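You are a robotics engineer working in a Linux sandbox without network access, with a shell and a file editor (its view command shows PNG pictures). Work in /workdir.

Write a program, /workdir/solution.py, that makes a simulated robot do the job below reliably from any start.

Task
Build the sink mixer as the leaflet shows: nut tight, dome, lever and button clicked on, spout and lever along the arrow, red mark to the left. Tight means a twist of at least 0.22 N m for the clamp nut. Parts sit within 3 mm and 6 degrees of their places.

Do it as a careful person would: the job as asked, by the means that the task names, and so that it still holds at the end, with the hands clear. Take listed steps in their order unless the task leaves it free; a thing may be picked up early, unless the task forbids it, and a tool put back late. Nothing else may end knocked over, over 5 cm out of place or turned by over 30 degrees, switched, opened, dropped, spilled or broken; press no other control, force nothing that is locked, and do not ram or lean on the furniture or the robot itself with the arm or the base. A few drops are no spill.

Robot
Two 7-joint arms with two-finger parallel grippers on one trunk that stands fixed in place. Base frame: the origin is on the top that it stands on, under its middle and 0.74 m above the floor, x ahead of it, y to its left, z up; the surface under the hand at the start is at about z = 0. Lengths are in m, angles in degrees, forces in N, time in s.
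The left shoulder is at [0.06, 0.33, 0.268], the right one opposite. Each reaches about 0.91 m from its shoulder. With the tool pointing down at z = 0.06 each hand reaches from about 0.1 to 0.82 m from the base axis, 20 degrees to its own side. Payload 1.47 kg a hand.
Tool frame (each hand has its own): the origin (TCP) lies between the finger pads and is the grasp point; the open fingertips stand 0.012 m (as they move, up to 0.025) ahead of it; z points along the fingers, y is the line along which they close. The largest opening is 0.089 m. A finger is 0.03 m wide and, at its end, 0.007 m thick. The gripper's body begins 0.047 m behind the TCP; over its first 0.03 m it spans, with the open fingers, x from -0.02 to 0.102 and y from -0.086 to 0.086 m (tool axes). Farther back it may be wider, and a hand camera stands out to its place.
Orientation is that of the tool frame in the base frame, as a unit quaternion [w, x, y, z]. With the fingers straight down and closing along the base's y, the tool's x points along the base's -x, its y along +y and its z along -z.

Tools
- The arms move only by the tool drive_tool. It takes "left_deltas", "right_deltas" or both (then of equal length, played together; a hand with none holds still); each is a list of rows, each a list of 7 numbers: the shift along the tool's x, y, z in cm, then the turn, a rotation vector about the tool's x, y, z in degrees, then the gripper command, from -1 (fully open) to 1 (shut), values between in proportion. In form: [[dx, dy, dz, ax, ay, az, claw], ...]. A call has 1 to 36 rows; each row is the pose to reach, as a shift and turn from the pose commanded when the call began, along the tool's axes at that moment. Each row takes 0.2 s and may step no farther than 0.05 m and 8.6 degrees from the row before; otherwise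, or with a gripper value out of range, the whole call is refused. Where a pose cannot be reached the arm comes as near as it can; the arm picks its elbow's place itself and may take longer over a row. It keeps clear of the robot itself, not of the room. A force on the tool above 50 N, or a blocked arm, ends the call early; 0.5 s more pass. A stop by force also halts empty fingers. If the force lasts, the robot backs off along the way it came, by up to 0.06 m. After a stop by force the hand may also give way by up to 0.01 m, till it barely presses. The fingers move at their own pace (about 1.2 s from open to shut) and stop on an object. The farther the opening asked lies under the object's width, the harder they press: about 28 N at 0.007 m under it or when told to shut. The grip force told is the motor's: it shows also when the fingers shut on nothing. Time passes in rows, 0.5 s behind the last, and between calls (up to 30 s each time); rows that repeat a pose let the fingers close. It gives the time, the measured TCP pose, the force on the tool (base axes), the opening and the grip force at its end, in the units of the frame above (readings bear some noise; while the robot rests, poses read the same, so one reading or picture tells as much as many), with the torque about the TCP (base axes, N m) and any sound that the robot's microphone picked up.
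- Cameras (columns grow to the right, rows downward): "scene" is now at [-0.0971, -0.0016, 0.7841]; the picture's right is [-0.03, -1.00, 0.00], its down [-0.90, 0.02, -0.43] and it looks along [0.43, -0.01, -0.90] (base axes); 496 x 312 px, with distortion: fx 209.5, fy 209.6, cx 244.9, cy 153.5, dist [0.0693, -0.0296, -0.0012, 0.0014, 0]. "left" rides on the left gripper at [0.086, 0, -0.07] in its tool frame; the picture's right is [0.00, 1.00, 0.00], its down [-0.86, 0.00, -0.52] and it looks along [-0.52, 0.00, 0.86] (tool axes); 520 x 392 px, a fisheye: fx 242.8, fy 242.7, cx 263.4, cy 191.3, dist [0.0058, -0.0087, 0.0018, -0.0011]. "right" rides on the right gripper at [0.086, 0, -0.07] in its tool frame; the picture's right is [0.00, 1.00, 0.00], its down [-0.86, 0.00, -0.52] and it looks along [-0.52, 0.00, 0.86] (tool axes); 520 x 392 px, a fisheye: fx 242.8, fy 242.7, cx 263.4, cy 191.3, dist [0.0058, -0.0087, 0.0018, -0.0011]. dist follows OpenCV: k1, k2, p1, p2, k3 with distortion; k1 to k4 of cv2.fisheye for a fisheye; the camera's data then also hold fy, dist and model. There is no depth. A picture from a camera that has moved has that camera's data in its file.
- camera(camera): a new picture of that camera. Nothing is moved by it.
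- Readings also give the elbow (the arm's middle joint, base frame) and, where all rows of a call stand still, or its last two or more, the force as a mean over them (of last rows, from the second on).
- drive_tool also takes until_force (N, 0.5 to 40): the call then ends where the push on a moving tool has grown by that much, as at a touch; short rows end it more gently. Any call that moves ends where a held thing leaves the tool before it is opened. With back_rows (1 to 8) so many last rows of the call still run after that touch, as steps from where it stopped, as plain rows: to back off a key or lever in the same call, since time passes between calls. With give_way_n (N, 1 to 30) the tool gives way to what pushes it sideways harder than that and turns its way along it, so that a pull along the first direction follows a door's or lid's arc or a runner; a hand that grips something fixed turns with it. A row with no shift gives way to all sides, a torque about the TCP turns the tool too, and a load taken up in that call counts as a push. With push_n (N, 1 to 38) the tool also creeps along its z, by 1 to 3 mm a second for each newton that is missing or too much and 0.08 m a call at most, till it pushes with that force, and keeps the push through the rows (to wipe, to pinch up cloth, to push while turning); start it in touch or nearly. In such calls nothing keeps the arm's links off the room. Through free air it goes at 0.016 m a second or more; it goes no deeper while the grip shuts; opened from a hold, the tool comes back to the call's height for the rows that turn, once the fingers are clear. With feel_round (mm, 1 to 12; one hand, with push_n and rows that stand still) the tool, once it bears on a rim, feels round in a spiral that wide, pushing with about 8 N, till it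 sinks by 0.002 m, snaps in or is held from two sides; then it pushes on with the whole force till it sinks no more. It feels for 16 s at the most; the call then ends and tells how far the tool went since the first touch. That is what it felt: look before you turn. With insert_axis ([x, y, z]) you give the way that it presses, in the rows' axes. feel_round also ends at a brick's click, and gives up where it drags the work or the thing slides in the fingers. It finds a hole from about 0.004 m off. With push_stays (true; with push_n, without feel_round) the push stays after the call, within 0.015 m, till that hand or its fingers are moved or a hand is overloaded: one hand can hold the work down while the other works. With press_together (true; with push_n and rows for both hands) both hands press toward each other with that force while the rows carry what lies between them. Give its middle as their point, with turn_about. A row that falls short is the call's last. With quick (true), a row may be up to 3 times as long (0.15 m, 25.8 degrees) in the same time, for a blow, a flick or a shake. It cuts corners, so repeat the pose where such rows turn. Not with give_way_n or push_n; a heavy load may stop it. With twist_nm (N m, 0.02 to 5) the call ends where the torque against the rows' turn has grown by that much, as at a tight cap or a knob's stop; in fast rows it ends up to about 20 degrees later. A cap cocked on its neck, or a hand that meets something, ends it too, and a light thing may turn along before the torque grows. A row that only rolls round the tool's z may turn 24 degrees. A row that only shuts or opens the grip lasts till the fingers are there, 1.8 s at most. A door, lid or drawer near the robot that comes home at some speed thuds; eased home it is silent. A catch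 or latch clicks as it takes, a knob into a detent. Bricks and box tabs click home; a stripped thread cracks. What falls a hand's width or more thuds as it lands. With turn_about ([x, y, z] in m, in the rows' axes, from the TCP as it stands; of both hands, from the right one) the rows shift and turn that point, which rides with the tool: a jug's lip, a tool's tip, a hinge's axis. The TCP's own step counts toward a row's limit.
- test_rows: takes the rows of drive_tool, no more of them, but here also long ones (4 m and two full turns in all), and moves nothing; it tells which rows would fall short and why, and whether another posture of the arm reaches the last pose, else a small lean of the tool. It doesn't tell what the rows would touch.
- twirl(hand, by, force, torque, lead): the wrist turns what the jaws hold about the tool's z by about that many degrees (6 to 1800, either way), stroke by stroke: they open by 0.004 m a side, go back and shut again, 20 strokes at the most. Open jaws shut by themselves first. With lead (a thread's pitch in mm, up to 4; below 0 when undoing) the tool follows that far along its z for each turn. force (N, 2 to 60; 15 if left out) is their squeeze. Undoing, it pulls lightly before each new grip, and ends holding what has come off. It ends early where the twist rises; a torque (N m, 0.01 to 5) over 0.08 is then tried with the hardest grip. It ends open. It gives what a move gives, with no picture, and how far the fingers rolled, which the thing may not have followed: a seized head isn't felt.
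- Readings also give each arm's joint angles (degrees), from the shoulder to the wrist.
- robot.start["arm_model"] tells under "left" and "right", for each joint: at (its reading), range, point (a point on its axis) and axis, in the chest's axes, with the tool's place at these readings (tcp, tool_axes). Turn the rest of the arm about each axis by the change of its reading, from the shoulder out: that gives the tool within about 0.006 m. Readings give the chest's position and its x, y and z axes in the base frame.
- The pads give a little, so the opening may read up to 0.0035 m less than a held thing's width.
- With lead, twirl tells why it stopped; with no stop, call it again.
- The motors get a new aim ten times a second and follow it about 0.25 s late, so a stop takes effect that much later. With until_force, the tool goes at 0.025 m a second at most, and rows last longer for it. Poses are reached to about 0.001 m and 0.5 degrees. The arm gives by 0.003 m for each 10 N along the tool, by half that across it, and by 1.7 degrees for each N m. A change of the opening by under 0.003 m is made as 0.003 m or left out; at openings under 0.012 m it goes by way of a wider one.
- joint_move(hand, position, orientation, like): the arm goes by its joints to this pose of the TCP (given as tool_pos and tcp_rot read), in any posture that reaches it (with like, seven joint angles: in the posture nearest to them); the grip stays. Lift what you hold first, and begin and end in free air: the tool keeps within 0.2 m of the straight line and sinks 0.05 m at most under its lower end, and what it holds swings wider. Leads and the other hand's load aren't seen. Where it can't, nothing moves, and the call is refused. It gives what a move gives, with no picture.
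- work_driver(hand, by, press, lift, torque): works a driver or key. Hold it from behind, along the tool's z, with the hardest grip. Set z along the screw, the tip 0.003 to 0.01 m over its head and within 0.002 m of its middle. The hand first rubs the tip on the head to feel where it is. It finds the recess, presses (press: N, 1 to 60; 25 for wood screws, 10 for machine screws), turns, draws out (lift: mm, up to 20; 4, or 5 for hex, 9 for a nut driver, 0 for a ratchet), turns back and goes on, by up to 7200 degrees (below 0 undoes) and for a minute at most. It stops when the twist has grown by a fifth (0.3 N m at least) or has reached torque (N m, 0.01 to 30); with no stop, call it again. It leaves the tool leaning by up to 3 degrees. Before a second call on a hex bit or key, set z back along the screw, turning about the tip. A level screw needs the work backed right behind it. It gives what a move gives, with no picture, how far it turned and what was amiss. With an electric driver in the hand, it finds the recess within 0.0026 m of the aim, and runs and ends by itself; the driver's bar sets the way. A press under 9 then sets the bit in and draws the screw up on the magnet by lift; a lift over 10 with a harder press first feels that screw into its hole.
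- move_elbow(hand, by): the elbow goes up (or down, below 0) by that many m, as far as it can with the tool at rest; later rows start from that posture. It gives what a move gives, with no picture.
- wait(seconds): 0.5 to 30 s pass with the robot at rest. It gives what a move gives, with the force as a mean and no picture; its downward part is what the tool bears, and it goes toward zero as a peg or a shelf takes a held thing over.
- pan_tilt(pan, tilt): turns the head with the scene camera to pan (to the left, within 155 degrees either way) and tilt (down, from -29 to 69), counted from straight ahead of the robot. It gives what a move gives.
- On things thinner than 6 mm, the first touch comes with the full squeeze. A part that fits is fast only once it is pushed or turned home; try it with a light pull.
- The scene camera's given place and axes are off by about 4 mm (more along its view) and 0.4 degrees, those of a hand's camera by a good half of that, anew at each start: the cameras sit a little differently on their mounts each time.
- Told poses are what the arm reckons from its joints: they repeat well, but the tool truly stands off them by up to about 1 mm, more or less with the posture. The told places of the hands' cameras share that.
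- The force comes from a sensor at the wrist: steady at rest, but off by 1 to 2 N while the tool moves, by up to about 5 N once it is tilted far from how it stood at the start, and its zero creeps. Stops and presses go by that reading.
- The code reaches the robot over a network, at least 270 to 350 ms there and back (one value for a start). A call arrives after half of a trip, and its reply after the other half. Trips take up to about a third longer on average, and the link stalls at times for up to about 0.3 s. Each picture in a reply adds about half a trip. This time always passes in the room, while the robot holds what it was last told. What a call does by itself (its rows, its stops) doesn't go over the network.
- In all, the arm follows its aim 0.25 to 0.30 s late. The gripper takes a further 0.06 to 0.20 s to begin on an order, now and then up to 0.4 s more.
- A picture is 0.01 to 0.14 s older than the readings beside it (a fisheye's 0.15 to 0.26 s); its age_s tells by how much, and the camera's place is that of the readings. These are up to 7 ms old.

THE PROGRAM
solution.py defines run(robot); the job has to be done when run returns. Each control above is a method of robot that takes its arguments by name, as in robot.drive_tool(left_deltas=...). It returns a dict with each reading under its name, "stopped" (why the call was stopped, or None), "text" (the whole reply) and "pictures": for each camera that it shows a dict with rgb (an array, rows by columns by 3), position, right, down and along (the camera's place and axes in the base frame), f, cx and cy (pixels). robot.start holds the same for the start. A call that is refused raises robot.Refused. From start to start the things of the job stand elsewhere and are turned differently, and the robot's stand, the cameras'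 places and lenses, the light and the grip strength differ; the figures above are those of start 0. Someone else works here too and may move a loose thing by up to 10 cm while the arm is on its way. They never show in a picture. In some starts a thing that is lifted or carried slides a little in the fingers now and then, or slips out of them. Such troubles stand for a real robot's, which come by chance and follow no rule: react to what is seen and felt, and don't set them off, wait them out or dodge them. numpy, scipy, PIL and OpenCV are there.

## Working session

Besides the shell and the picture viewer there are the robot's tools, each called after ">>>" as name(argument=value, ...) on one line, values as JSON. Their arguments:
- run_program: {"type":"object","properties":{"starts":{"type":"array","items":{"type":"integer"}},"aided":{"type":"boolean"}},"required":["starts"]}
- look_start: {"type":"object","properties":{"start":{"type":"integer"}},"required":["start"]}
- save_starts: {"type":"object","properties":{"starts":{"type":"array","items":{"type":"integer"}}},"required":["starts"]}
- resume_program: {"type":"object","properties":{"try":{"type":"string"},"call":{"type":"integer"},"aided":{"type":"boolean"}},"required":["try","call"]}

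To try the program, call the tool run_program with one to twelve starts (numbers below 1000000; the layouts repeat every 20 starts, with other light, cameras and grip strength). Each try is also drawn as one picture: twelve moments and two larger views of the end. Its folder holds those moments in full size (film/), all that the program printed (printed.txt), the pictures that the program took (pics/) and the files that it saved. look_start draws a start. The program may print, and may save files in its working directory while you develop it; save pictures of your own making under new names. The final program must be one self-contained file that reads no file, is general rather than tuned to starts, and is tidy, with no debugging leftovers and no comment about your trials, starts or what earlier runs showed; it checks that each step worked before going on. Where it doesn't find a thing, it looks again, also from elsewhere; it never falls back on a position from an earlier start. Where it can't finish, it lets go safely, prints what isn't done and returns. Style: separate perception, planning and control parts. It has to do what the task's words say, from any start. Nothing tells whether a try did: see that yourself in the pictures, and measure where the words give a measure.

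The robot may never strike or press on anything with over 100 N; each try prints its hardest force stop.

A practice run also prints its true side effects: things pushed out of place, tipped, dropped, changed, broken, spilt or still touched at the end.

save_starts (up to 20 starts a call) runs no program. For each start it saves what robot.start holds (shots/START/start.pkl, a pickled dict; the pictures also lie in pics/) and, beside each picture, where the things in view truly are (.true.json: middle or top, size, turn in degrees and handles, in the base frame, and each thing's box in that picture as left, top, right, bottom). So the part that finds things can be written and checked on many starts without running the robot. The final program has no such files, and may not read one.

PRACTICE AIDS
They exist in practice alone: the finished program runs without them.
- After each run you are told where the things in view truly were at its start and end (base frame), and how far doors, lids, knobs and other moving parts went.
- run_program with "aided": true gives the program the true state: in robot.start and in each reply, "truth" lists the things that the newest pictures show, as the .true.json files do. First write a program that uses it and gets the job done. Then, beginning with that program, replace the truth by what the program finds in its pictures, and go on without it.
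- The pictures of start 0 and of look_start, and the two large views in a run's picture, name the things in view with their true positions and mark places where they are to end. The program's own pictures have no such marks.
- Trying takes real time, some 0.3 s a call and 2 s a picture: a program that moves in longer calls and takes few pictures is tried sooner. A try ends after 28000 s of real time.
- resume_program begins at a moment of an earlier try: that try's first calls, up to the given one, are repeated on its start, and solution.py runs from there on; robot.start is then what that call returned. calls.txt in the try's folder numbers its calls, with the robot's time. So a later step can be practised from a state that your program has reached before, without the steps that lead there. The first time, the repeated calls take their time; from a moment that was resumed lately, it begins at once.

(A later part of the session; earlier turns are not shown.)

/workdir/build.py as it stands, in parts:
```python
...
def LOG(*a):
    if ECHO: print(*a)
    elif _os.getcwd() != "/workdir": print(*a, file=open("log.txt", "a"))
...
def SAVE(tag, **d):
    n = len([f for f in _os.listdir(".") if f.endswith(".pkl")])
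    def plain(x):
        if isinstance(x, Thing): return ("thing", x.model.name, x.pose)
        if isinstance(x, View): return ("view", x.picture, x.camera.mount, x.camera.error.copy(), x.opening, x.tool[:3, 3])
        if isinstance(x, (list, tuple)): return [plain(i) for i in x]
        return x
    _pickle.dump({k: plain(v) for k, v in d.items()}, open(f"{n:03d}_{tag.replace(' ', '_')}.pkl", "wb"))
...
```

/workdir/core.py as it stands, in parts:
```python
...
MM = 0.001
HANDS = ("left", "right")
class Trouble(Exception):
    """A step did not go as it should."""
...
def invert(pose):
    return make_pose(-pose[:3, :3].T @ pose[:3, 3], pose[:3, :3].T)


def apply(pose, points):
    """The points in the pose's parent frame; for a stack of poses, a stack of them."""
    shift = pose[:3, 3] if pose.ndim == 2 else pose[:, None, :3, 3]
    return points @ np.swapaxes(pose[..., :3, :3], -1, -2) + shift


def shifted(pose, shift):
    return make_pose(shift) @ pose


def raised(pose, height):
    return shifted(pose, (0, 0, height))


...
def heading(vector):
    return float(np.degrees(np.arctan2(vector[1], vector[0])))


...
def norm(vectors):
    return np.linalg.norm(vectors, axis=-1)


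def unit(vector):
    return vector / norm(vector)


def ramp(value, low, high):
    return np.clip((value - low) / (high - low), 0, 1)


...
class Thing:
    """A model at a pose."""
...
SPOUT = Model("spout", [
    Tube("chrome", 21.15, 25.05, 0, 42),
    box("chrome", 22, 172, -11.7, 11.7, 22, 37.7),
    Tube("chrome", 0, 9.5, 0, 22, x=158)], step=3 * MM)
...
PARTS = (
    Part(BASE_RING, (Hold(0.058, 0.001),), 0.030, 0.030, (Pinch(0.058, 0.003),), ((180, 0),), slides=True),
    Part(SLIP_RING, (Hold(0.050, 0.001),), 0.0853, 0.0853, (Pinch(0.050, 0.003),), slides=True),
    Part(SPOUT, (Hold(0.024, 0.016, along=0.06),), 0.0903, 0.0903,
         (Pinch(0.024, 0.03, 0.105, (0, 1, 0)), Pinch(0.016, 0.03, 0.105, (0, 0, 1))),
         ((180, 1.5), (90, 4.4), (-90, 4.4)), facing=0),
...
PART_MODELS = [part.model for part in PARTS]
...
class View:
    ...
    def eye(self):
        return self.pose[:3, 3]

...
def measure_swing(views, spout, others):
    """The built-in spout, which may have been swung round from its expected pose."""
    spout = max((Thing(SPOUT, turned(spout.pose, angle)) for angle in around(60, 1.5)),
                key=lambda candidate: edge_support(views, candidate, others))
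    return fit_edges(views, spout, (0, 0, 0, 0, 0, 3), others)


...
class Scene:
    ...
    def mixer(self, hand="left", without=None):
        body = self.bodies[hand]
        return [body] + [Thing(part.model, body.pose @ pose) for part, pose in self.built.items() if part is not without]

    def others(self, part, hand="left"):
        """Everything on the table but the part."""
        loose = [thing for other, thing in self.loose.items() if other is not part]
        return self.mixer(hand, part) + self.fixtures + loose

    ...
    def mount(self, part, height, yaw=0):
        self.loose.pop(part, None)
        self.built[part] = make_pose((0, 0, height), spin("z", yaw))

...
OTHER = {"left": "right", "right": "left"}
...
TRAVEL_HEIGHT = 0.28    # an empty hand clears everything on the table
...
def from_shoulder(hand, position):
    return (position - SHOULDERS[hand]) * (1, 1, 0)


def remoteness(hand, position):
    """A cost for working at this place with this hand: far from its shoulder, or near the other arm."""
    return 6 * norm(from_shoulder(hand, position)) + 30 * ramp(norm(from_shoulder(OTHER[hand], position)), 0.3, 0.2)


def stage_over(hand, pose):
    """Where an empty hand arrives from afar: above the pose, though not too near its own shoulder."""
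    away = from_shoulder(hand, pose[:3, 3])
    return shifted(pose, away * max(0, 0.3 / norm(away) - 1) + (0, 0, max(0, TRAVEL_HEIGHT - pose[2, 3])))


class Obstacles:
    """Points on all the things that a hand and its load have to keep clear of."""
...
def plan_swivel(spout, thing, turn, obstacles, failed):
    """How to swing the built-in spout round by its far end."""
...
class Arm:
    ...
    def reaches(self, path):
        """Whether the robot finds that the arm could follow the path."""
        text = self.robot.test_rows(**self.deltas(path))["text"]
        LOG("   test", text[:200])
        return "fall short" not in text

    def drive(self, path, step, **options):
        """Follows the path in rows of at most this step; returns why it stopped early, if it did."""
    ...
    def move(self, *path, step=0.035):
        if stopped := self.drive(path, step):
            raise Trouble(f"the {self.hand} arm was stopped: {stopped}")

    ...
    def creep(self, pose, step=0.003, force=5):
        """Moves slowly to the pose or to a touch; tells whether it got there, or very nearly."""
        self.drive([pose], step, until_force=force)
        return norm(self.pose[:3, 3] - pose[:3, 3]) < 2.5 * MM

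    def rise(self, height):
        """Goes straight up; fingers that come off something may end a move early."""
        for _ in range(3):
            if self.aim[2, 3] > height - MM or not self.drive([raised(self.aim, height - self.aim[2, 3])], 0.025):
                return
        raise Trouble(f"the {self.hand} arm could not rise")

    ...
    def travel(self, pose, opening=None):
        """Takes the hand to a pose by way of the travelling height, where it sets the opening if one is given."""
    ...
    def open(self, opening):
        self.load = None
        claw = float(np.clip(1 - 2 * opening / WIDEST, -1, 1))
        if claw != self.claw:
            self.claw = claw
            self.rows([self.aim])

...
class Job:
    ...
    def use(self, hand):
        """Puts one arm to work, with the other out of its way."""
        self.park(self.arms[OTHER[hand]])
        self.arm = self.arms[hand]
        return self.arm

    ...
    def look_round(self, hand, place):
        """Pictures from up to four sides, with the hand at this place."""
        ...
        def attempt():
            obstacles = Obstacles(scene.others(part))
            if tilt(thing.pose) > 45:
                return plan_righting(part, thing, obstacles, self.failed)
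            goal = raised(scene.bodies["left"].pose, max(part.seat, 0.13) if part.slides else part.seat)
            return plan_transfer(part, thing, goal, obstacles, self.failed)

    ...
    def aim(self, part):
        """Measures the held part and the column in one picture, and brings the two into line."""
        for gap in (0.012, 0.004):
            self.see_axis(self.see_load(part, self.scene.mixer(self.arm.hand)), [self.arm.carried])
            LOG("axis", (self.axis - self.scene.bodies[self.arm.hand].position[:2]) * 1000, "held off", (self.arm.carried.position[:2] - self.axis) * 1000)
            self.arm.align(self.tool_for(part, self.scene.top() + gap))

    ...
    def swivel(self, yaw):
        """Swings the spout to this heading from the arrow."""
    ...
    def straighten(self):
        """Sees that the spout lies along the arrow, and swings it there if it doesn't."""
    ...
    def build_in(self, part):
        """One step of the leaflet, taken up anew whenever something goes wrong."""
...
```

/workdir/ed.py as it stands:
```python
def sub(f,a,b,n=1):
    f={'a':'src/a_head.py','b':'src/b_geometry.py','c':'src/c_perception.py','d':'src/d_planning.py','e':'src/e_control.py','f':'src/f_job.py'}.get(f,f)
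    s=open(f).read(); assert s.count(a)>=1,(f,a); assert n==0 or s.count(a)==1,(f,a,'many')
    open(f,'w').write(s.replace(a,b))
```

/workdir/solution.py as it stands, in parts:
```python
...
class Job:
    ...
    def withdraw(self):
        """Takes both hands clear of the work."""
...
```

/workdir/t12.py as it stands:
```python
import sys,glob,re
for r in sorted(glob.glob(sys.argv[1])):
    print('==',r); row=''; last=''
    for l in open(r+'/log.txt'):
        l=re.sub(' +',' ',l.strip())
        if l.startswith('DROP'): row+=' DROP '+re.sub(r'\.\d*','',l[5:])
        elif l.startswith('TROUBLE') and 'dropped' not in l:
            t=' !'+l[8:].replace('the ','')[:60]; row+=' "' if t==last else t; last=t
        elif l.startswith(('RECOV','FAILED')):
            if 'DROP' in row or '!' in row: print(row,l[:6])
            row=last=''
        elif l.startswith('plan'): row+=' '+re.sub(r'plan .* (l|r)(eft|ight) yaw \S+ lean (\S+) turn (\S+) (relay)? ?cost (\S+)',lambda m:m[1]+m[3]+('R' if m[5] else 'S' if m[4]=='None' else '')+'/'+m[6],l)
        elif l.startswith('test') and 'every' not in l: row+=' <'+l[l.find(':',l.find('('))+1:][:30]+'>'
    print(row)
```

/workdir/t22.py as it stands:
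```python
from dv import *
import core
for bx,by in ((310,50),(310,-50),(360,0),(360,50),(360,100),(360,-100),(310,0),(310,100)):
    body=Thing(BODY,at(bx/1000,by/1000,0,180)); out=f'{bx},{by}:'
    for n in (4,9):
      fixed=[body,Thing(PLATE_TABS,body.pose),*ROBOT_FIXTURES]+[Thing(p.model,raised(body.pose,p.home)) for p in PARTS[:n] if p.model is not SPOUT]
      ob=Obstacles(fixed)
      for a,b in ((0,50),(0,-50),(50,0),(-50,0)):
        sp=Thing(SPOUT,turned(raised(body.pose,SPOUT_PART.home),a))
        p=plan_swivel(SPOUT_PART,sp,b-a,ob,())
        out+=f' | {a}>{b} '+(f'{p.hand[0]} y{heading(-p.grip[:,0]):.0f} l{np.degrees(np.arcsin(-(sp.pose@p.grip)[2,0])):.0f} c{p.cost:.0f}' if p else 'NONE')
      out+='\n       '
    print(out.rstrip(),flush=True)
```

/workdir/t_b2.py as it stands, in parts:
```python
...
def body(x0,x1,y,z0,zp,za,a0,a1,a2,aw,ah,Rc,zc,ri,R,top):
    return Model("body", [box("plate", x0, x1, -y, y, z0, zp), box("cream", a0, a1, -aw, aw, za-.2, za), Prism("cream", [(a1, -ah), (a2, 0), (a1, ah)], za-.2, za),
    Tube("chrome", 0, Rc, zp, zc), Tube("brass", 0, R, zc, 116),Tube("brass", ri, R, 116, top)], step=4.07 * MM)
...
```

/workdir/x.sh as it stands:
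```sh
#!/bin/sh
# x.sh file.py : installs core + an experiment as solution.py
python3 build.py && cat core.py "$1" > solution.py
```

```bash
cd /workdir && python3 - <<'E'
from ed import sub
sub('d','''            cost = transfer.cost + remoteness(transfer.hand, path[-1][:3, 3])
            yield replace(transfer, path=tuple(path), cost=cost)
''','''            end = path[-1][:3, 3]
            cost = remoteness(transfer.hand, end) + 8 * ramp(norm(from_shoulder(transfer.hand, end)), 0.3, 0.2)
            yield replace(transfer, path=(*path, raised(path[-1], 0.05)), cost=transfer.cost + cost)
''')
sub('d','''def stage_over(hand, pose):
    """Where an empty hand arrives from afar: above the pose, though not too near its own shoulder."""
    away = from_shoulder(hand, pose[:3, 3])
''','''def stage_over(pose):
    """Where an empty hand arrives from afar: above the pose, though not too near a shoulder."""
    away = min((from_shoulder(hand, pose[:3, 3]) for hand in HANDS), key=norm)
''')
sub('d','''[stage_over(hand, poses[0]), (stage_over(hand, poses[0]) + poses[0]) / 2, *poses]''','''[stage_over(poses[0]), (stage_over(poses[0]) + poses[0]) / 2, *poses]''')
sub('d','''stage_over(transfer.hand, grasp)''','''stage_over(grasp)''')
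sub('e','''            self.move(stage_over(self.hand, self.aim))
''','''            if self.drive([stage_over(self.aim)], 0.035):
                self.rise(TRAVEL_HEIGHT)
''')
sub('e','''self.swing(stage_over(self.hand, pose))''','''self.swing(stage_over(pose))''')
sub('e','''        """Goes straight up; fingers that come off something may end a move early."""
        for _ in range(3):
            if self.aim[2, 3] > height - MM or not self.drive([raised(self.aim, height - self.aim[2, 3])], 0.025):
                return
''','''        """Goes straight up; where that keeps ending early, it edges away from the other arm as well."""
        away = unit(from_shoulder(OTHER[self.hand], self.aim[:3, 3]))
        for aside in (0, 0, 0, 0.03, 0.05):
            left = height - self.aim[2, 3]
            if left < MM or not self.drive([shifted(self.aim, aside * away + (0, 0, left))], 0.025):
                return
''')
sub('e','''                self.aim = self.pose
                return "it fell short"
''','''                self.aim = self.pose
                return "it fell short"
        if not options and norm(self.pose[:3, 3] - self.aim[:3, 3]) > 2.5 * MM:
            self.aim = self.pose
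''')
sub('f','''        transfer = attempt()
        if SPOUT_PART in scene.built and part is not SPOUT_PART and (not transfer or transfer.cost > 14):
            aside = -np.copysign(50, apply(invert(scene.bodies["left"].pose), thing.position)[1])
            pose = scene.built[SPOUT_PART]
            scene.mount(SPOUT_PART, SPOUT_PART.home, aside)
            freer, scene.built[SPOUT_PART] = attempt(), pose
            if freer and (not transfer or freer.cost < transfer.cost - 4):
                self.swivel(aside)
                transfer = freer
''','''        transfer, aside = attempt(), None
        least = transfer.cost if transfer else np.inf
        for yaw in (50, -50) if least > 14 and SPOUT_PART in scene.built else ():
            swing, pose = self.plan_swing(yaw), scene.built[SPOUT_PART]
            scene.mount(SPOUT_PART, SPOUT_PART.home, yaw)
            freer, scene.built[SPOUT_PART] = swing and attempt(), pose
            if freer and freer.cost + swing.cost < least:
                transfer, aside, least = freer, yaw, freer.cost + swing.cost
        if aside:
            self.swivel(aside)
''')
sub('f','''    def plan(self, part):
''','''    def plan_swing(self, yaw):
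        """How to swing the spout to this heading from the arrow."""
        scene = self.scene
        spout = Thing(SPOUT, scene.bodies["left"].pose @ scene.built[SPOUT_PART])
        return plan_swivel(SPOUT_PART, spout, yaw - scene.spout_yaw, Obstacles(scene.others(SPOUT_PART)), self.failed)

    def plan(self, part):
''')
sub('f','''        scene = self.scene
        turn = yaw - heading(scene.built[SPOUT_PART][:, 0])
        spout = Thing(SPOUT, scene.bodies["left"].pose @ scene.built[SPOUT_PART])
        transfer = plan_swivel(SPOUT_PART, spout, turn, Obstacles(scene.others(SPOUT_PART)), ())
        if not transfer:
            raise Trouble("there is no room to swing the spout")
        arm = self.use(transfer.hand)
        arm.travel(raised(transfer.path[0], 0.05), transfer.opening)
        if not arm.creep(transfer.path[0], step=0.005):
            raise Trouble("the fingers met something on their way to the spout")
        arm.open(0.028)
        arm.move(*transfer.path)
        scene.mount(SPOUT_PART, SPOUT_PART.home, yaw)
        arm.open(transfer.opening)
        arm.rise(scene.top() + 0.04)
''','''        transfer = self.plan_swing(yaw)
        if not transfer:
            raise Trouble("there is no room to swing the spout")
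        LOG("swing", transfer.hand, yaw, round(transfer.cost, 1))
        arm, (start, *arc, _) = self.use(transfer.hand), transfer.path
        self.failed.append((arm.hand, start))
        arm.travel(raised(start, 0.05), transfer.opening)
        if not arm.reaches(transfer.path) or not arm.creep(start, step=0.005):
            raise Trouble(f"the {arm.hand} arm cannot swing the spout that way")
        self.failed.pop()
        arm.open(0.028)
        arm.move(*arc)
        self.scene.mount(SPOUT_PART, SPOUT_PART.home, yaw)
        arm.open(transfer.opening)
        arm.rise(self.scene.top() + 0.04)
''')
sub('f','''        scene = self.scene
        for _ in range(4):
            views = self.look_round(self.arm.hand, scene.bodies["left"].position + (0, 0, scene.top() + 0.06))
            body, *parts = scene.mixer(self.arm.hand, SPOUT_PART)
            spout = measure_swing(views, Thing(SPOUT, body.pose @ scene.built[SPOUT_PART]), [body, *parts])
            SAVE("swing spout", views=views, thing=spout, others=[body, *parts])
            scene.built[SPOUT_PART] = invert(body.pose) @ spout.pose
            LOG("spout heading", heading(scene.built[SPOUT_PART][:, 0]))
            if abs(heading(scene.built[SPOUT_PART][:, 0])) < 2.5:
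                return
            self.swivel(0)
        raise Trouble("the spout does not lie along the arrow")
''','''        scene, self.failed = self.scene, []
        for _ in range(6):
            try:
                views = self.look_round(self.arm.hand, scene.bodies["left"].position + (0, 0, scene.top() + 0.06))
                body, *parts = scene.mixer(self.arm.hand, SPOUT_PART)
                spout = measure_swing(views, Thing(SPOUT, body.pose @ scene.built[SPOUT_PART]), [body, *parts])
                SAVE("swing spout", views=views, thing=spout, others=[body, *parts])
                scene.built[SPOUT_PART] = invert(body.pose) @ spout.pose
                LOG("spout heading", scene.spout_yaw)
                if abs(scene.spout_yaw) < 2.5:
                    return
                self.swivel(0)
            except Trouble as trouble:
                print(f"Trying again, as {trouble}.")
                LOG("TROUBLE", trouble)
        raise Trouble("the spout does not lie along the arrow")
''')
sub('f','''        for part in PARTS:
            self.build_in(part)
        self.straighten()
''','''        for part in PARTS:
            self.build_in(part)
            if abs(self.scene.spout_yaw) > 10:
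                with suppress(Trouble):
                    self.swivel(0)
        self.straighten()
''')
sub('f','''SPOUT_PART = next(part for part in PARTS if part.model is SPOUT)
''','')
sub('b','''PART_MODELS = [part.model for part in PARTS]
''','''PART_MODELS = [part.model for part in PARTS]
SPOUT_PART = PARTS[PART_MODELS.index(SPOUT)]
''')
sub('c','''    def top(self, without=None):
''','''    @property
    def spout_yaw(self):
        """How far the built-in spout is swung from the arrow."""
        return heading(self.built.get(SPOUT_PART, np.eye(4))[:, 0])

    def top(self, without=None):
''')
E
grep -n "stage_over" *.py src/*.py | grep -v "^core\|^solution"; python3 build.py sol; python3 t22.py | head -4
```

```text
src/d_planning.py:78:def stage_over(pose):
src/d_planning.py:113:        poses = [stage_over(poses[0]), (stage_over(poses[0]) + poses[0]) / 2, *poses]
src/d_planning.py:208:        stage = stage_over(grasp)
src/e_control.py:133:            if self.drive([stage_over(self.aim)], 0.035):
src/e_control.py:141:        self.swing(stage_over(pose))
310,50: | 0>50 r y-0 l-0 c4 | 0>-50 l y-0 l-0 c10 | 50>0 r y-0 l-0 c4 | -50>0 l y-0 l-0 c5
        | 0>50 l y180 l-0 c6 | 0>-50 r y180 l-0 c25 | 50>0 l y180 l-0 c5 | -50>0 r y180 l-0 c25
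310,-50: | 0>50 r y-0 l-0 c10 | 0>-50 l y-0 l-0 c4 | 50>0 r y-0 l-0 c5 | -50>0 l y-0 l-0 c4
        | 0>50 l y180 l-0 c25 | 0>-50 r y180 l-0 c6 | 50>0 l y180 l-0 c25 | -50>0 r y180 l-0 c5Traceback (most recent call last):
  File "/workdir/t22.py", line 13, in <module>
    print(out.rstrip(),flush=True)
    ~~~~~^^^^^^^^^^^^^^^^^^^^^^^^^
BrokenPipeError: [Errno 32] Broken pipe
Exception ignored on flushing sys.stdout:
BrokenPipeError: [Errno 32] Broken pipe
```

>>> run_program(starts=[633,625,627,639,621,628])

```text
start 633: the program ran to its end; ended at 1039 s after 414 calls; force stops 0; side effects: none; picture: runs/055_start633/film.png
truly, at the start (base frame, m): base ring middle [0.172, 0.169, 0.005], turned 52.0 degrees; slip ring middle [0.333, 0.385, 0.021], turned -102.0 degrees; swivel spout middle [0.441, 0.274, 0.021], turned 9.0 degrees; slip ring middle [0.315, 0.297, 0.021], turned -102.0 degrees; tap cartridge middle [0.13, 0.028, 0.033], turned 60.0 degrees; clamp nut middle [0.072, -0.2, 0.011], turned 166.0 degrees; dome cover middle [0.392, -0.22, 0.008], turned -48.0 degrees; tap lever middle [0.424, -0.077, 0.014], turned 116.0 degrees; index button middle [0.238, -0.213, 0.008], turned -158.0 degrees; mixer leaflet middle [0.609, 0.05, 0.133], turned -90.0 degrees; ring rest middle [0.324, 0.341, 0.012], turned -102.0 degrees
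truly, at the end (base frame, m): base ring middle [0.31, 0.05, 0.035], turned 42.0 degrees; slip ring middle [0.31, 0.05, 0.135], turned -101.0 degrees; swivel spout middle [0.237, 0.049, 0.109], turned -90.0 degrees; slip ring middle [0.31, 0.05, 0.088], turned -87.0 degrees; clamp nut middle [0.31, 0.05, 0.15], turned 168.0 degrees; dome cover middle [0.31, 0.05, 0.159], turned -3.0 degrees; tap lever middle [0.269, 0.049, 0.183], turned -89.0 degrees; index button middle [0.31, 0.05, 0.197], turned -91.0 degrees; ring rest middle [0.324, 0.341, 0.012], turned -102.0 degrees
Trying again, as the base ring slipped out of the fingers.
The mixer is built.

start 625: the program ran to its end; ended at 897 s after 378 calls; force stops 0; side effects: none; picture: runs/055_start625/film.png
truly, at the start (base frame, m): base ring middle [0.461, 0.152, 0.005], turned -139.0 degrees; slip ring middle [0.216, 0.333, 0.021], turned -63.0 degrees; swivel spout middle [0.493, 0.309, 0.021], turned -162.0 degrees; slip ring middle [0.257, 0.253, 0.021], turned -63.0 degrees; tap cartridge middle [0.22, -0.186, 0.033], turned -91.0 degrees; clamp nut middle [0.24, -0.279, 0.011], turned 99.0 degrees; dome cover middle [0.229, -0.036, 0.008], turned 9.0 degrees; tap lever middle [0.431, -0.146, 0.014], turned 74.0 degrees; index button middle [0.403, -0.376, 0.008], turned -142.0 degrees; mixer leaflet middle [0.647, -0.06, 0.133], turned -85.0 degrees; ring rest middle [0.236, 0.293, 0.012], turned -63.0 degrees
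truly, at the end (base frame, m): base ring middle [0.36, 0.0, 0.035], turned -135.0 degrees; slip ring middle [0.36, 0.0, 0.135], turned -63.0 degrees; swivel spout middle [0.287, 0.001, 0.109], turned -91.0 degrees; slip ring middle [0.36, 0.0, 0.088], turned -62.0 degrees; tap cartridge middle [0.358, 0.0, 0.149], turned -90.0 degrees; clamp nut middle [0.36, 0.0, 0.15], turned 102.0 degrees; dome cover middle [0.36, 0.0, 0.159], turned 10.0 degrees; tap lever middle [0.318, 0.0, 0.183], turned -90.0 degrees; index button middle [0.36, 0.0, 0.197], turned -89.0 degrees; ring rest middle [0.236, 0.293, 0.012], turned -63.0 degrees
The mixer is built.

start 627: the program ran to its end; ended at 882 s after 362 calls; force stops 0; side effects: none; picture: runs/055_start627/film.png
truly, at the start (base frame, m): base ring middle [0.483, 0.296, 0.005], turned 13.0 degrees; slip ring middle [0.21, 0.195, 0.021], turned -55.0 degrees; swivel spout middle [0.487, 0.013, 0.021], turned 12.0 degrees; slip ring middle [0.262, 0.122, 0.021], turned -55.0 degrees; tap cartridge middle [0.179, -0.106, 0.033], turned -144.0 degrees; clamp nut middle [0.284, -0.466, 0.011], turned -109.0 degrees; dome cover middle [0.257, -0.277, 0.008], turned 60.0 degrees; tap lever middle [0.455, -0.323, 0.014], turned -62.0 degrees; index button middle [0.291, -0.341, 0.008], turned 173.0 degrees; mixer leaflet middle [0.664, -0.095, 0.133], turned -91.0 degrees
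truly, at the end (base frame, m): base ring middle [0.36, -0.1, 0.035], turned 14.0 degrees; slip ring middle [0.36, -0.1, 0.088], turned -55.0 degrees; swivel spout middle [0.287, -0.1, 0.109], turned -90.0 degrees; slip ring middle [0.36, -0.1, 0.135], turned -54.0 degrees; tap cartridge middle [0.359, -0.1, 0.149], turned -90.0 degrees; dome cover middle [0.36, -0.1, 0.159], turned 60.0 degrees; tap lever middle [0.319, -0.1, 0.183], turned -90.0 degrees; index button middle [0.36, -0.1, 0.197], turned -88.0 degrees
The mixer is built.

start 639: the program ran to its end; ended at 981 s after 396 calls; force stops 0; side effects: none; picture: runs/055_start639/film.png
truly, at the start (base frame, m): base ring middle [0.196, 0.077, 0.005], turned -150.0 degrees; slip ring middle [0.257, 0.381, 0.021], turned -116.0 degrees; swivel spout middle [0.476, 0.205, 0.021], turned 24.0 degrees; slip ring middle [0.218, 0.3, 0.021], turned -116.0 degrees; tap cartridge middle [0.274, -0.129, 0.033], turned 15.0 degrees; clamp nut middle [0.104, -0.048, 0.011], turned 79.0 degrees; dome cover middle [0.205, -0.043, 0.008], turned 175.0 degrees; tap lever middle [0.512, -0.037, 0.014], turned 9.0 degrees; index button middle [0.446, -0.26, 0.008], turned 145.0 degrees; mixer leaflet middle [0.659, 0.093, 0.133], turned -90.0 degrees; ring rest middle [0.237, 0.341, 0.012], turned -116.0 degrees
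truly, at the end (base frame, m): base ring middle [0.36, 0.1, 0.035], turned -150.0 degrees; slip ring middle [0.36, 0.1, 0.135], turned -116.0 degrees; swivel spout middle [0.287, 0.099, 0.109], turned -90.0 degrees; slip ring middle [0.36, 0.1, 0.088], turned -115.0 degrees; tap cartridge middle [0.359, 0.1, 0.149], turned -91.0 degrees; clamp nut middle [0.36, 0.1, 0.15], turned 79.0 degrees; dome cover middle [0.36, 0.1, 0.159], turned 175.0 degrees; tap lever middle [0.319, 0.099, 0.183], turned -89.0 degrees; index button middle [0.36, 0.1, 0.197], turned -90.0 degrees; ring rest middle [0.237, 0.341, 0.012], turned -116.0 degrees
Trying again, as the right arm cannot take the cartridge that way.
Trying again, as the nut is no longer where it was seen.
Trying again, as the left arm was stopped: it fell short.
The mixer is built.

start 621: the program ran to its end; ended at 830 s after 344 calls; force stops 0; side effects: none; picture: runs/055_start621/film.png
truly, at the start (base frame, m): base ring middle [0.174, -0.083, 0.005], turned -124.0 degrees; slip ring middle [0.234, 0.205, 0.021], turned -66.0 degrees; swivel spout middle [0.475, 0.162, 0.021], turned -9.0 degrees; slip ring middle [0.27, 0.123, 0.021], turned -66.0 degrees; tap cartridge middle [0.48, -0.118, 0.033], turned 81.0 degrees; clamp nut middle [0.232, -0.394, 0.011], turned 175.0 degrees; dome cover middle [0.291, -0.25, 0.008], turned 41.0 degrees; tap lever middle [0.48, -0.306, 0.014], turned -15.0 degrees; index button middle [0.413, -0.238, 0.008], turned 177.0 degrees; ring rest middle [0.252, 0.164, 0.012], turned -66.0 degrees; mixer leaflet middle [0.649, -0.08, 0.133], turned -87.0 degrees
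truly, at the end (base frame, m): base ring middle [0.36, -0.05, 0.035], turned -110.0 degrees; slip ring middle [0.36, -0.05, 0.088], turned -21.0 degrees; swivel spout middle [0.287, -0.05, 0.109], turned -90.0 degrees; slip ring middle [0.36, -0.05, 0.135], turned -67.0 degrees; tap cartridge middle [0.359, -0.05, 0.149], turned -90.0 degrees; dome cover middle [0.36, -0.05, 0.159], turned 41.0 degrees; tap lever middle [0.319, -0.05, 0.183], turned -90.0 degrees; index button middle [0.36, -0.05, 0.197], turned -90.0 degrees
The mixer is built.

start 628: the program ran to its end; ended at 810 s after 345 calls; force stops 0; side effects: none; picture: runs/055_start628/film.png
truly, at the start (base frame, m): base ring middle [0.157, -0.053, 0.005], turned 92.0 degrees; slip ring middle [0.283, 0.255, 0.021], turned -77.0 degrees; swivel spout middle [0.473, 0.3, 0.021], turned -72.0 degrees; slip ring middle [0.304, 0.168, 0.021], turned -77.0 degrees; tap cartridge middle [0.174, -0.163, 0.033], turned -35.0 degrees; clamp nut middle [0.238, -0.426, 0.011], turned 53.0 degrees; dome cover middle [0.214, -0.258, 0.008], turned 167.0 degrees; tap lever middle [0.39, -0.228, 0.014], turned -89.0 degrees; index button middle [0.246, -0.332, 0.008], turned 133.0 degrees; mixer leaflet middle [0.609, -0.05, 0.133], turned -90.0 degrees; ring rest middle [0.293, 0.211, 0.012], turned -77.0 degrees
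truly, at the end (base frame, m): base ring middle [0.31, -0.05, 0.035], turned 96.0 degrees; slip ring middle [0.31, -0.05, 0.135], turned -77.0 degrees; swivel spout middle [0.237, -0.05, 0.109], turned -90.0 degrees; slip ring middle [0.31, -0.05, 0.088], turned -77.0 degrees; tap cartridge middle [0.309, -0.05, 0.149], turned -91.0 degrees; clamp nut middle [0.31, -0.05, 0.15], turned 52.0 degrees; dome cover middle [0.31, -0.05, 0.159], turned 168.0 degrees; tap lever middle [0.269, -0.05, 0.183], turned -90.0 degrees; index button middle [0.31, -0.05, 0.197], turned -90.0 degrees; ring rest middle [0.293, 0.211, 0.012], turned -77.0 degrees
The mixer is built.
```

```bash
cd /workdir && n=$(grep -n "TROUBLE the left arm was" runs/055_start639/log.txt | head -1 | cut -d: -f1); sed -n "$((n-14)),$((n+10))p" runs/055_start639/log.txt | grep -v "^cand" | cut -c1-300; grep -n "^plan\|^swing\|TROUBLE\|tracked" runs/055_start639/log.txt | cut -c1-120; cat lg.sh
```

```text
fallen nut 0.06 False [ 49.04 -75.97  11.93] 172
fallen nut 0.46 True [ 48.56 -75.85  11.12] 1
fallen nut 0.46 True [ 48.65 -75.81  11.09] 1
fallen nut 0.06 False [ 48.96 -75.94  11.58] 172
fallen nut 0.06 False [ 49.06 -75.97  11.78] 171
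fallen nut 0.45 True [ 48.56 -75.9   11.33] 2
fallen nut 0.45 True [ 48.53 -75.87  11.1 ] 1
plan nut left yaw 108 lean 25 turn 45  cost 25.5
   r drive 531.3 [175.1 -44.5 279.8] e [ 0.22 -0.39 -0.2 ] w 0.0888 F [0.1 0.3 0.3]  
   r joint 535.8 [ 304.4 -503.9  319.7] e [-0.41 -0.49 -0.3 ] w 0.0888 F [0.1 0.8 0.5]  
   r drive 537.1 [ 300.3 -499.5  319.5] e [ 0.3  0.5 -0.5] w 0.0888 F [-0.1  0.4  0.4]  
   l drive 538.5 [300.3 499.7 320.1] e [ 0.3 -0.3  0.1] w 0.0683 F [-0.2 -0.6 -0.3]  
   l joint 541.8 [ 47.  -30.6 280.1] e [-0.37 -0.33  0.1 ] w 0.0683 F [-0.1 -0.6 -0.1]  
   l drive 543.5 [ 48.8 -60.7 172.9] e [-0.55 16.49 61.9 ] w 0.0683 F [-0.1 -0.6 -0.2]  ['left hand out of reach, approached as far as the arm can: row 4 (row 4: the arm would meet the other arm; short by 0.006 m and 0.0']
TROUBLE the left arm was stopped: it fell short
plan nut left yaw 138 lean 26 turn 0  cost 30.7
   l drive 554.2 [ 47.4 -29.8 280.6] e [-0.13  0.46  0.6 ] w 0.0683 F [ 0.  -0.6 -0.2]  
   l drive 555.7 [ 47.5 -29.4 280.2] e [-0.03  0.86  0.2 ] w 0.0584 F [ 0.2 -0.5  0. ]  
   l joint 557.2 [ 48.2 -30.1 279.6] e [ 0.05  0.13 -0.4 ] w 0.0584 F [-0.3 -0.4  0. ]  
   l drive 559.5 [ 50.4 -76.3 110.8] e [ 0.41  0.48 -0.19] w 0.0584 F [-0.3 -0.7  0.2]  
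again nut 0.74 0.74
closely nut [ 0.25 -1.15  0.01  0.    0.    0.  ]
   test every row is in reach
   l drive 562.0 [ 51.  -77.5  61.4] e [0.17 0.1  0.03] w 0.0584 F [-0.4 -0.7  0. ]  
45:plan base ring left yaw -150 lean 0 turn 0  cost 3.1
76:plan slip ring left yaw -165 lean 25 turn 0  cost 11.1
107:plan spout left yaw -66 lean 0 turn -115  cost 4.2
145:plan slip ring left yaw -165 lean 15 turn 0  cost 8.1
175:plan cartridge right yaw 104 lean 0 turn 256  cost 5.7
186:TROUBLE the right arm cannot take the cartridge that way
187:plan cartridge right yaw -150 lean 0 turn -105  cost 7.5
219:plan nut right yaw 165 lean 25 turn 0  cost 11.4
232:TROUBLE the nut is no longer where it was seen
257:tracked lever [1.15 0.06 0.  ]
260:tracked dome [ 0.03 -0.19  0.  ]
265:tracked button [ 0.12 -0.16  0.  ]
334:plan nut left yaw 108 lean 25 turn 45  cost 25.5
341:TROUBLE the left arm was stopped: it fell short
342:plan nut left yaw 138 lean 26 turn 0  cost 30.7
386:plan dome right yaw 15 lean 0 turn 0  cost 2.0
437:plan lever right yaw -80 lean 0 turn -100  cost 4.5
491:plan button right yaw -138 lean 0 turn 123  cost 4.1
#!/bin/sh
# short log
for d in "$@"; do echo "== $d"; grep -v -E "^   [lr] |^cand|^   test every|^again|^axis" $d/log.txt | python3 -c "
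import sys,re
for l in sys.stdin:
    l=l.rstrip()
    n=[float(x) for x in re.findall(r'-?\d+\.\d*',l)]
    if l.startswith('closely') and max(map(abs,n))<2.5: continue
    if l.startswith('held') and n[1]<1.15*n[0] and abs(n[2])<1 and n[0]>0.33: continue
    if l.startswith('inserted') and n[0]<2.5: continue
    if l.startswith('seated') and n[1]<1.15*n[0] and abs(n[4])<1.5 and n[0]>0.33 and abs(n[7])<2: continue
    if l.startswith('PROBE'): l='PROBE '+l[6:10]+l.split('centre')[1]
    if l.startswith(('body','button ')): continue
    if l.startswith('inserted lever') or l.startswith('spout heading') and abs(n[0])<1.5: continue
    if l.startswith('plan') and n[-1]<10 and not '$V': continue
    print(re.sub(' +',' ',l)[:170])
"; done
```

```bash
cd /workdir && cat x5.py && python3 - <<'E'
from ed import sub
sub('f','''        print(f"Stopped, as {trouble}. Not done: {', '.join(left)}.")
    job.withdraw()
''','''        print(f"Stopped, as {trouble}. Not done: {', '.join(left)}.")
    finally:
        job.withdraw()
''')
E
cp solution.py old/sol055.py; ./x.sh x5.py; sed -i 's/                print(f"Trying again, as {trouble}.")/                pass/' solution.py; grep -c "Trying again" solution.py
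```

```text
class Test(Job):
    def carry(self, part, end, turn):
        if part in self.dropped: return super().carry(part, end, turn)
        self.dropped.append(part); arm, rng = self.arm, self.rng
        if rng.random() > 0.7: return super().carry(part, end, turn)
        turn += float(wrap(heading(end[:, 1]) - heading(arm.aim[:, 1]) - turn))
        path = route(arm.aim, end, turn, hand_model(arm.load_width), arm.load, Obstacles(self.scene.others(part)))
        k = int(rng.uniform(0.1, 0.95) * len(path)) + 1
        arm.move(*path[:k], step=0.025); load = arm.load
        LOG("DROP", part.model.name, (arm.carried.position - self.scene.bodies["left"].position) * 1000)
        arm.load = None; arm.claw = float(1 - 2 * (arm.load_width + 0.012) / WIDEST)
        arm.move(*(path[k:k + 4] or [arm.aim]), step=0.025); arm.robot.wait(seconds=1)
        raise Lost("dropped", (arm.pose @ load.pose)[:3, 3])
    def build_in(self, part):
        try: super().build_in(part); LOG("RECOVERED")
        except Trouble: LOG("FAILED"); raise
def run(robot):
    job = Test(robot); job.dropped = []
    job.rng = np.random.default_rng(int(abs(robot.start["pictures"]["scene"]["position"][0]) * 1e6))
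    try:
        job.build(); print("built")
    except Trouble as t:
        print("FAILED", t)
    job.withdraw()
0
```

>>> run_program(starts=[701,706,710,713,715,717])

```text
start 701: the program ran to its end; ended at 1862 s after 695 calls; force stops 0; side effects: none; picture: runs/056_start701/film.png
truly, at the start (base frame, m): base ring middle [0.174, -0.083, 0.005], turned -124.0 degrees; slip ring middle [0.234, 0.205, 0.021], turned -66.0 degrees; swivel spout middle [0.475, 0.162, 0.021], turned -9.0 degrees; slip ring middle [0.27, 0.123, 0.021], turned -66.0 degrees; tap cartridge middle [0.48, -0.118, 0.033], turned 81.0 degrees; clamp nut middle [0.232, -0.394, 0.011], turned 175.0 degrees; dome cover middle [0.291, -0.25, 0.008], turned 41.0 degrees; tap lever middle [0.48, -0.306, 0.014], turned -15.0 degrees; index button middle [0.413, -0.238, 0.008], turned 177.0 degrees; ring rest middle [0.252, 0.164, 0.012], turned -66.0 degrees; mixer leaflet middle [0.649, -0.08, 0.133], turned -87.0 degrees
truly, at the end (base frame, m): base ring middle [0.36, -0.05, 0.035], turned -75.0 degrees; slip ring middle [0.36, -0.05, 0.088], turned -21.0 degrees; swivel spout middle [0.287, -0.049, 0.109], turned -91.0 degrees; slip ring middle [0.36, -0.05, 0.135], turned -54.0 degrees; clamp nut middle [0.36, -0.05, 0.15], turned -62.0 degrees; dome cover middle [0.36, -0.05, 0.159], turned 40.0 degrees; tap lever middle [0.319, -0.049, 0.183], turned -91.0 degrees; index button middle [0.36, -0.05, 0.197], turned -89.0 degrees
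built

start 706: the program ran to its end; ended at 1864 s after 676 calls; force stops 0; side effects: none; picture: runs/056_start706/film.png
truly, at the start (base frame, m): base ring middle [0.14, 0.11, 0.005], turned 73.0 degrees; slip ring middle [0.265, 0.242, 0.021], turned -96.0 degrees; swivel spout middle [0.421, 0.192, 0.021], turned 8.0 degrees; slip ring middle [0.256, 0.152, 0.021], turned -96.0 degrees; tap cartridge middle [0.075, -0.162, 0.033], turned 74.0 degrees; clamp nut middle [0.198, -0.415, 0.011], turned -41.0 degrees; dome cover middle [0.462, -0.073, 0.008], turned -38.0 degrees; tap lever middle [0.423, -0.259, 0.014], turned 21.0 degrees; index button middle [0.301, -0.302, 0.008], turned -110.0 degrees; mixer leaflet middle [0.615, -0.063, 0.133], turned -90.0 degrees; ring rest middle [0.261, 0.197, 0.012], turned -96.0 degrees
truly, at the end (base frame, m): base ring middle [0.31, -0.05, 0.035], turned 5.0 degrees; slip ring middle [0.31, -0.05, 0.135], turned -94.0 degrees; swivel spout middle [0.237, -0.05, 0.109], turned -90.0 degrees; slip ring middle [0.31, -0.05, 0.088], turned -68.0 degrees; clamp nut middle [0.31, -0.05, 0.15], turned -39.0 degrees; dome cover middle [0.31, -0.05, 0.159], turned -38.0 degrees; tap lever middle [0.269, -0.051, 0.183], turned -89.0 degrees; index button middle [0.31, -0.05, 0.197], turned -90.0 degrees; ring rest middle [0.261, 0.197, 0.012], turned -96.0 degrees
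built

start 710: the program ran to its end; ended at 2467 s after 904 calls; force stops 0; side effects: none; picture: runs/056_start710/film.png
truly, at the start (base frame, m): base ring middle [0.467, 0.136, 0.005], turned 50.0 degrees; slip ring middle [0.331, 0.341, 0.021], turned -106.0 degrees; swivel spout middle [0.461, 0.32, 0.021], turned 2.0 degrees; slip ring middle [0.306, 0.255, 0.021], turned -106.0 degrees; tap cartridge middle [0.487, -0.091, 0.033], turned -29.0 degrees; clamp nut middle [0.279, -0.259, 0.011], turned 87.0 degrees; dome cover middle [0.194, 0.097, 0.008], turned 51.0 degrees; tap lever middle [0.396, -0.218, 0.014], turned -139.0 degrees; index button middle [0.218, -0.286, 0.008], turned 141.0 degrees; ring rest middle [0.318, 0.298, 0.012], turned -106.0 degrees; mixer leaflet middle [0.648, -0.013, 0.133], turned -89.0 degrees
truly, at the end (base frame, m): base ring middle [0.36, 0.0, 0.035], turned 55.0 degrees; slip ring middle [0.36, 0.0, 0.135], turned -135.0 degrees; swivel spout middle [0.287, -0.001, 0.109], turned -89.0 degrees; clamp nut middle [0.36, 0.0, 0.15], turned 93.0 degrees; dome cover middle [0.36, 0.0, 0.159], turned 33.0 degrees; tap lever middle [0.319, 0.0, 0.183], turned -90.0 degrees; index button middle [0.36, 0.0, 0.197], turned -90.0 degrees; ring rest middle [0.318, 0.298, 0.012], turned -106.0 degrees
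built

start 713: the program ran to its end; ended at 1056 s after 345 calls; force stops 0; side effects: none; picture: runs/056_start713/film.png
truly, at the start (base frame, m): base ring middle [0.172, 0.169, 0.005], turned 52.0 degrees; slip ring middle [0.333, 0.385, 0.021], turned -102.0 degrees; swivel spout middle [0.441, 0.274, 0.021], turned 9.0 degrees; slip ring middle [0.315, 0.297, 0.021], turned -102.0 degrees; tap cartridge middle [0.13, 0.028, 0.033], turned 60.0 degrees; clamp nut middle [0.072, -0.2, 0.011], turned 166.0 degrees; dome cover middle [0.391, -0.22, 0.008], turned -48.0 degrees; tap lever middle [0.424, -0.078, 0.014], turned 116.0 degrees; index button middle [0.238, -0.213, 0.008], turned -158.0 degrees; mixer leaflet middle [0.609, 0.05, 0.133], turned -90.0 degrees; ring rest middle [0.324, 0.341, 0.012], turned -102.0 degrees
truly, at the end (base frame, m): base ring middle [0.31, 0.05, 0.035], turned -3.0 degrees; slip ring middle [0.31, 0.05, 0.135], turned -53.0 degrees; swivel spout middle [0.262, -0.005, 0.11], turned -41.0 degrees; slip ring middle [0.31, 0.05, 0.088], turned -83.0 degrees; tap cartridge middle [0.326, 0.054, 0.165], turned -71.0 degrees; clamp nut middle [0.072, -0.2, 0.011], turned 166.0 degrees; dome cover middle [0.391, -0.22, 0.008], turned -48.0 degrees; tap lever middle [0.424, -0.078, 0.014], turned 116.0 degrees; index button middle [0.238, -0.213, 0.008], turned -158.0 degrees; ring rest middle [0.324, 0.341, 0.012], turned -102.0 degrees
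FAILED the cartridge could not be built in

start 715: the program ran to its end; ended at 2373 s after 825 calls; force stops 10, the hardest at 66 N; side effects: none; picture: runs/056_start715/film.png
truly, at the start (base frame, m): base ring middle [0.196, -0.014, 0.005], turned 39.0 degrees; slip ring middle [0.27, 0.233, 0.021], turned -123.0 degrees; swivel spout middle [0.476, 0.27, 0.021], turned 0.0 degrees; slip ring middle [0.221, 0.157, 0.021], turned -123.0 degrees; tap cartridge middle [0.479, -0.016, 0.033], turned -31.0 degrees; clamp nut middle [0.289, -0.199, 0.011], turned -33.0 degrees; dome cover middle [0.163, -0.135, 0.008], turned 74.0 degrees; tap lever middle [0.405, -0.23, 0.014], turned -46.0 degrees; index button middle [0.265, -0.277, 0.008], turned 64.0 degrees; ring rest middle [0.246, 0.195, 0.012], turned -123.0 degrees; mixer leaflet middle [0.641, -0.029, 0.133], turned -86.0 degrees
truly, at the end (base frame, m): base ring middle [0.36, 0.0, 0.035], turned 42.0 degrees; swivel spout middle [0.287, -0.001, 0.109], turned -89.0 degrees; slip ring middle [0.36, 0.0, 0.135], turned -124.0 degrees; clamp nut middle [0.36, 0.0, 0.15], turned -33.0 degrees; dome cover middle [0.36, 0.0, 0.159], turned 73.0 degrees; tap lever middle [0.319, 0.0, 0.183], turned -90.0 degrees; index button middle [0.36, 0.0, 0.197], turned -90.0 degrees; ring rest middle [0.246, 0.195, 0.012], turned -123.0 degrees
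built

start 717: the program ran to its end; ended at 874 s after 248 calls; force stops 0; side effects: tap plinth on the floor; picture: runs/056_start717/film.png
truly, at the start (base frame, m): base ring middle [0.139, 0.158, 0.005], turned 69.0 degrees; slip ring middle [0.285, 0.402, 0.021], turned -84.0 degrees; swivel spout middle [0.497, 0.462, 0.021], turned 38.0 degrees; slip ring middle [0.294, 0.313, 0.021], turned -84.0 degrees; tap cartridge middle [0.148, -0.052, 0.033], turned 76.0 degrees; clamp nut middle [0.245, -0.112, 0.011], turned 76.0 degrees; dome cover middle [0.455, -0.226, 0.008], turned 168.0 degrees; tap lever middle [0.416, -0.115, 0.014], turned -155.0 degrees; index button middle [0.319, -0.174, 0.008], turned -111.0 degrees; ring rest middle [0.29, 0.357, 0.012], turned -84.0 degrees; mixer leaflet middle [0.596, 0.068, 0.133], turned -90.0 degrees
truly, at the end (base frame, m): slip ring middle [0.285, 0.402, 0.021], turned -84.0 degrees; swivel spout middle [0.497, 0.462, 0.021], turned 38.0 degrees; slip ring middle [0.294, 0.313, 0.021], turned -84.0 degrees; tap cartridge middle [0.148, -0.052, 0.033], turned 76.0 degrees; clamp nut middle [0.245, -0.112, 0.011], turned 76.0 degrees; dome cover middle [0.455, -0.226, 0.008], turned 168.0 degrees; tap lever middle [0.416, -0.115, 0.014], turned -155.0 degrees; index button middle [0.319, -0.174, 0.008], turned -111.0 degrees; ring rest middle [0.29, 0.357, 0.012], turned -84.0 degrees
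FAILED the base ring could not be built in
```

```bash
cd /workdir && python3 t12.py 'runs/056*' | cut -c1-260; grep -n "DROP\|TROUBLE\|^plan\|^seated\|^swing" runs/056_start713/log.txt | tail -32 | cut -c1-200
```

```text
== runs/056_start701
 r0/3.6 DROP base ring [-69 -12 164 ] !base ring does not show on mixer r15R/12.5 l0/2.7 RECOVE
 l0/3.7 DROP spout [ 63 127 114] l-5/14.5 RECOVE
 l0/3.3 DROP slip ring [-67 129 72 ] l-22/10.0 RECOVE
 r15/7.6 DROP nut [-34 -91 155 ] !nut does not show on mixer r0R/0.2 l0/2.9 RECOVE
 r0/3.6 DROP lever [ 23 -38 205 ] !lever does not show on mixer r0R/3.8 l0/4.1 RECOVE

== runs/056_start706
 l15/5.4 DROP base ring [-16 16 174 ] !base ring does not show on mixer r25/14.9 RECOVE
 l0/5.3 DROP slip ring [-40 151 92 ] r-10/7.9 RECOVE
 l15/8.3 DROP slip ring [-33 218 43 ] l4/5.4 RECOVE
 r25/8.6 DROP nut [ -76 -250 24 ] r15/7.2 RECOVE
 r0/3.6 DROP lever [ 50 -85 135 ] r0R/5.0 l0/3.6 RECOVE
 r15/5.3 DROP button [ -7 -205 24 ] r0/4.2 RECOVE

== runs/056_start710
 l0/2.9 DROP base ring [76 97 54 ] r0/3.9 RECOVE
 l0/4.8 DROP slip ring [-23 115 112 ] l1/6.7 RECOVE
 l0/3.5 DROP spout [28 85 95 ] !spout does not sit right l0S/-0.0 !spout is no longer where it was seen l15R/11.7 r0/4.8 RECOVE
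 l0/4.5 DROP slip ring [ -6 73 172 ] !slip ring does not sit right r12/5.2 !fingers did not shut on slip ring r26/9.3 RECOVE
 l0/4.5 DROP cartridge [ 79 -55 85 ] !cartridge does not show on mixer r0R/0.2 l0/5.7 l0/5.9 RECOVE
 l0/4.4 DROP dome [-144 96 104 ] l0R/1.5 r0/2.9 RECOVE
 r0/3.1 DROP lever [ 51 -203 35 ] r0/2.8 RECOVE
 r25/10.6 DROP button [ -90 -177 25] r0R/5.5 l0/2.8 RECOVE

== runs/056_start713
 l0/4.1 DROP slip ring [ 2 147 42 ] l-15/6.1 RECOVE
 l0/4.8 DROP cartridge [ -8 -1 165 ] !cartridge does not show on mixer !cartridge was not found !cartridge does not show on mixer !cartridge was not found !cartridge does not show on mixer !cartridge was not found !cartridge does not show on mixer !cartridge w

== runs/056_start715
 l15/6.8 !slip ring slipped out of fingers !left arm could not rise " RECOVE
 l0/4.3 DROP cartridge [ 59 -7 165 ] !cartridge does not show on mixer r0R/4.2 l0/5.5 r0/5.4 RECOVE
 r0/2.9 DROP lever [ 57 -157 25 ] r0/2.7 RECOVE
 r15/10.2 DROP button [-23 -71 205] !button does not show on mixer !there is no room to grasp button l15R/14.0 !fingers did not shut on button r15R/13.2 " l15S/4.7 r15S/7.6 !right arm was stopped: stopped in row 3 (right hand): force  l15R/21.2 !left arm was s

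== runs/056_start717
 l15/7.0 DROP base ring [-21 6 174 ] !base ring does not show on mixer !base ring was not found !base ring does not show on mixer !base ring was not found !base ring does not show on mixer !base ring was not found !base ring does not show on mixer !base ring w

46:plan base ring left yaw 105 lean 15 turn -45  cost 7.6
76:seated base ring [0.52 0.  ] [-0.1  -0.07  0.21  0.04 -0.05 -0.  ] [-0.1  -0.07  0.21  0.04 -0.05 -0.  ] 0.59
78:plan slip ring left yaw -105 lean 0 turn 0  cost 4.1
94:DROP slip ring [  2.54 147.57  42.5 ]
96:TROUBLE dropped
205:plan slip ring left yaw -105 lean -15 turn 0  cost 6.1
237:seated slip ring [0.65 0.68] [-0.23 -0.31 -1.14  0.14 -0.12 -0.  ] [-0.23 -0.31 -1.14  0.14 -0.12 -0.  ] 0.38
239:plan spout left yaw -81 lean 0 turn -99  cost 3.5
277:seated spout [0.47 0.52] [-0.32  0.1   0.1   0.03  0.44 -0.23] [-0.32  0.1   0.1   0.03  0.44 -0.23] 0.51
279:plan slip ring left yaw 75 lean 0 turn 0  cost 3.4
309:seated slip ring [0.63 0.42] [-0.67  0.04 -0.22  0.   -0.01 -0.  ] [-0.67  0.04 -0.22  0.   -0.01 -0.  ] 0.68
311:swing right 50 4.3
324:plan cartridge left yaw 178 lean 0 turn -148  cost 4.8
344:DROP cartridge [ -8.87  -1.13 165.2 ]
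346:TROUBLE dropped
352:seated cartridge [0.13 0.23] [-0.12 -0.07  0.82  0.18 -0.03 -1.69] [  3.    -1.3    9.64 -22.5   -0.74   1.12] 0.18
353:TROUBLE the cartridge does not show on the mixer
415:TROUBLE the cartridge was not found
419:seated cartridge [0.14 0.22] [ 0.2   0.12  0.07 -0.24  0.49 -1.23] [ 2.   -1.2  26.51 10.02 11.35 -1.48] 0.24
420:TROUBLE the cartridge does not show on the mixer
476:TROUBLE the cartridge was not found
480:seated cartridge [0.1  0.18] [ 0.02  0.12  0.38 -0.08  0.2   0.57] [  0.18  -7.6   14.18 -19.99  16.65   4.33] 0.3
481:TROUBLE the cartridge does not show on the mixer
545:TROUBLE the cartridge was not found
549:seated cartridge [0.11 0.21] [ 0.07  0.1  -0.06  0.01  0.22 -0.74] [ -3.53   7.17  15.66   8.32 -19.62   0.76] 0.3
550:TROUBLE the cartridge does not show on the mixer
612:TROUBLE the cartridge was not found
616:seated cartridge [0.13 0.2 ] [ 0.26  0.1  -0.13 -0.15  0.43 -1.37] [ 1.84 -0.05 17.37 11.01 17.65  2.78] 0.21
617:TROUBLE the cartridge does not show on the mixer
```

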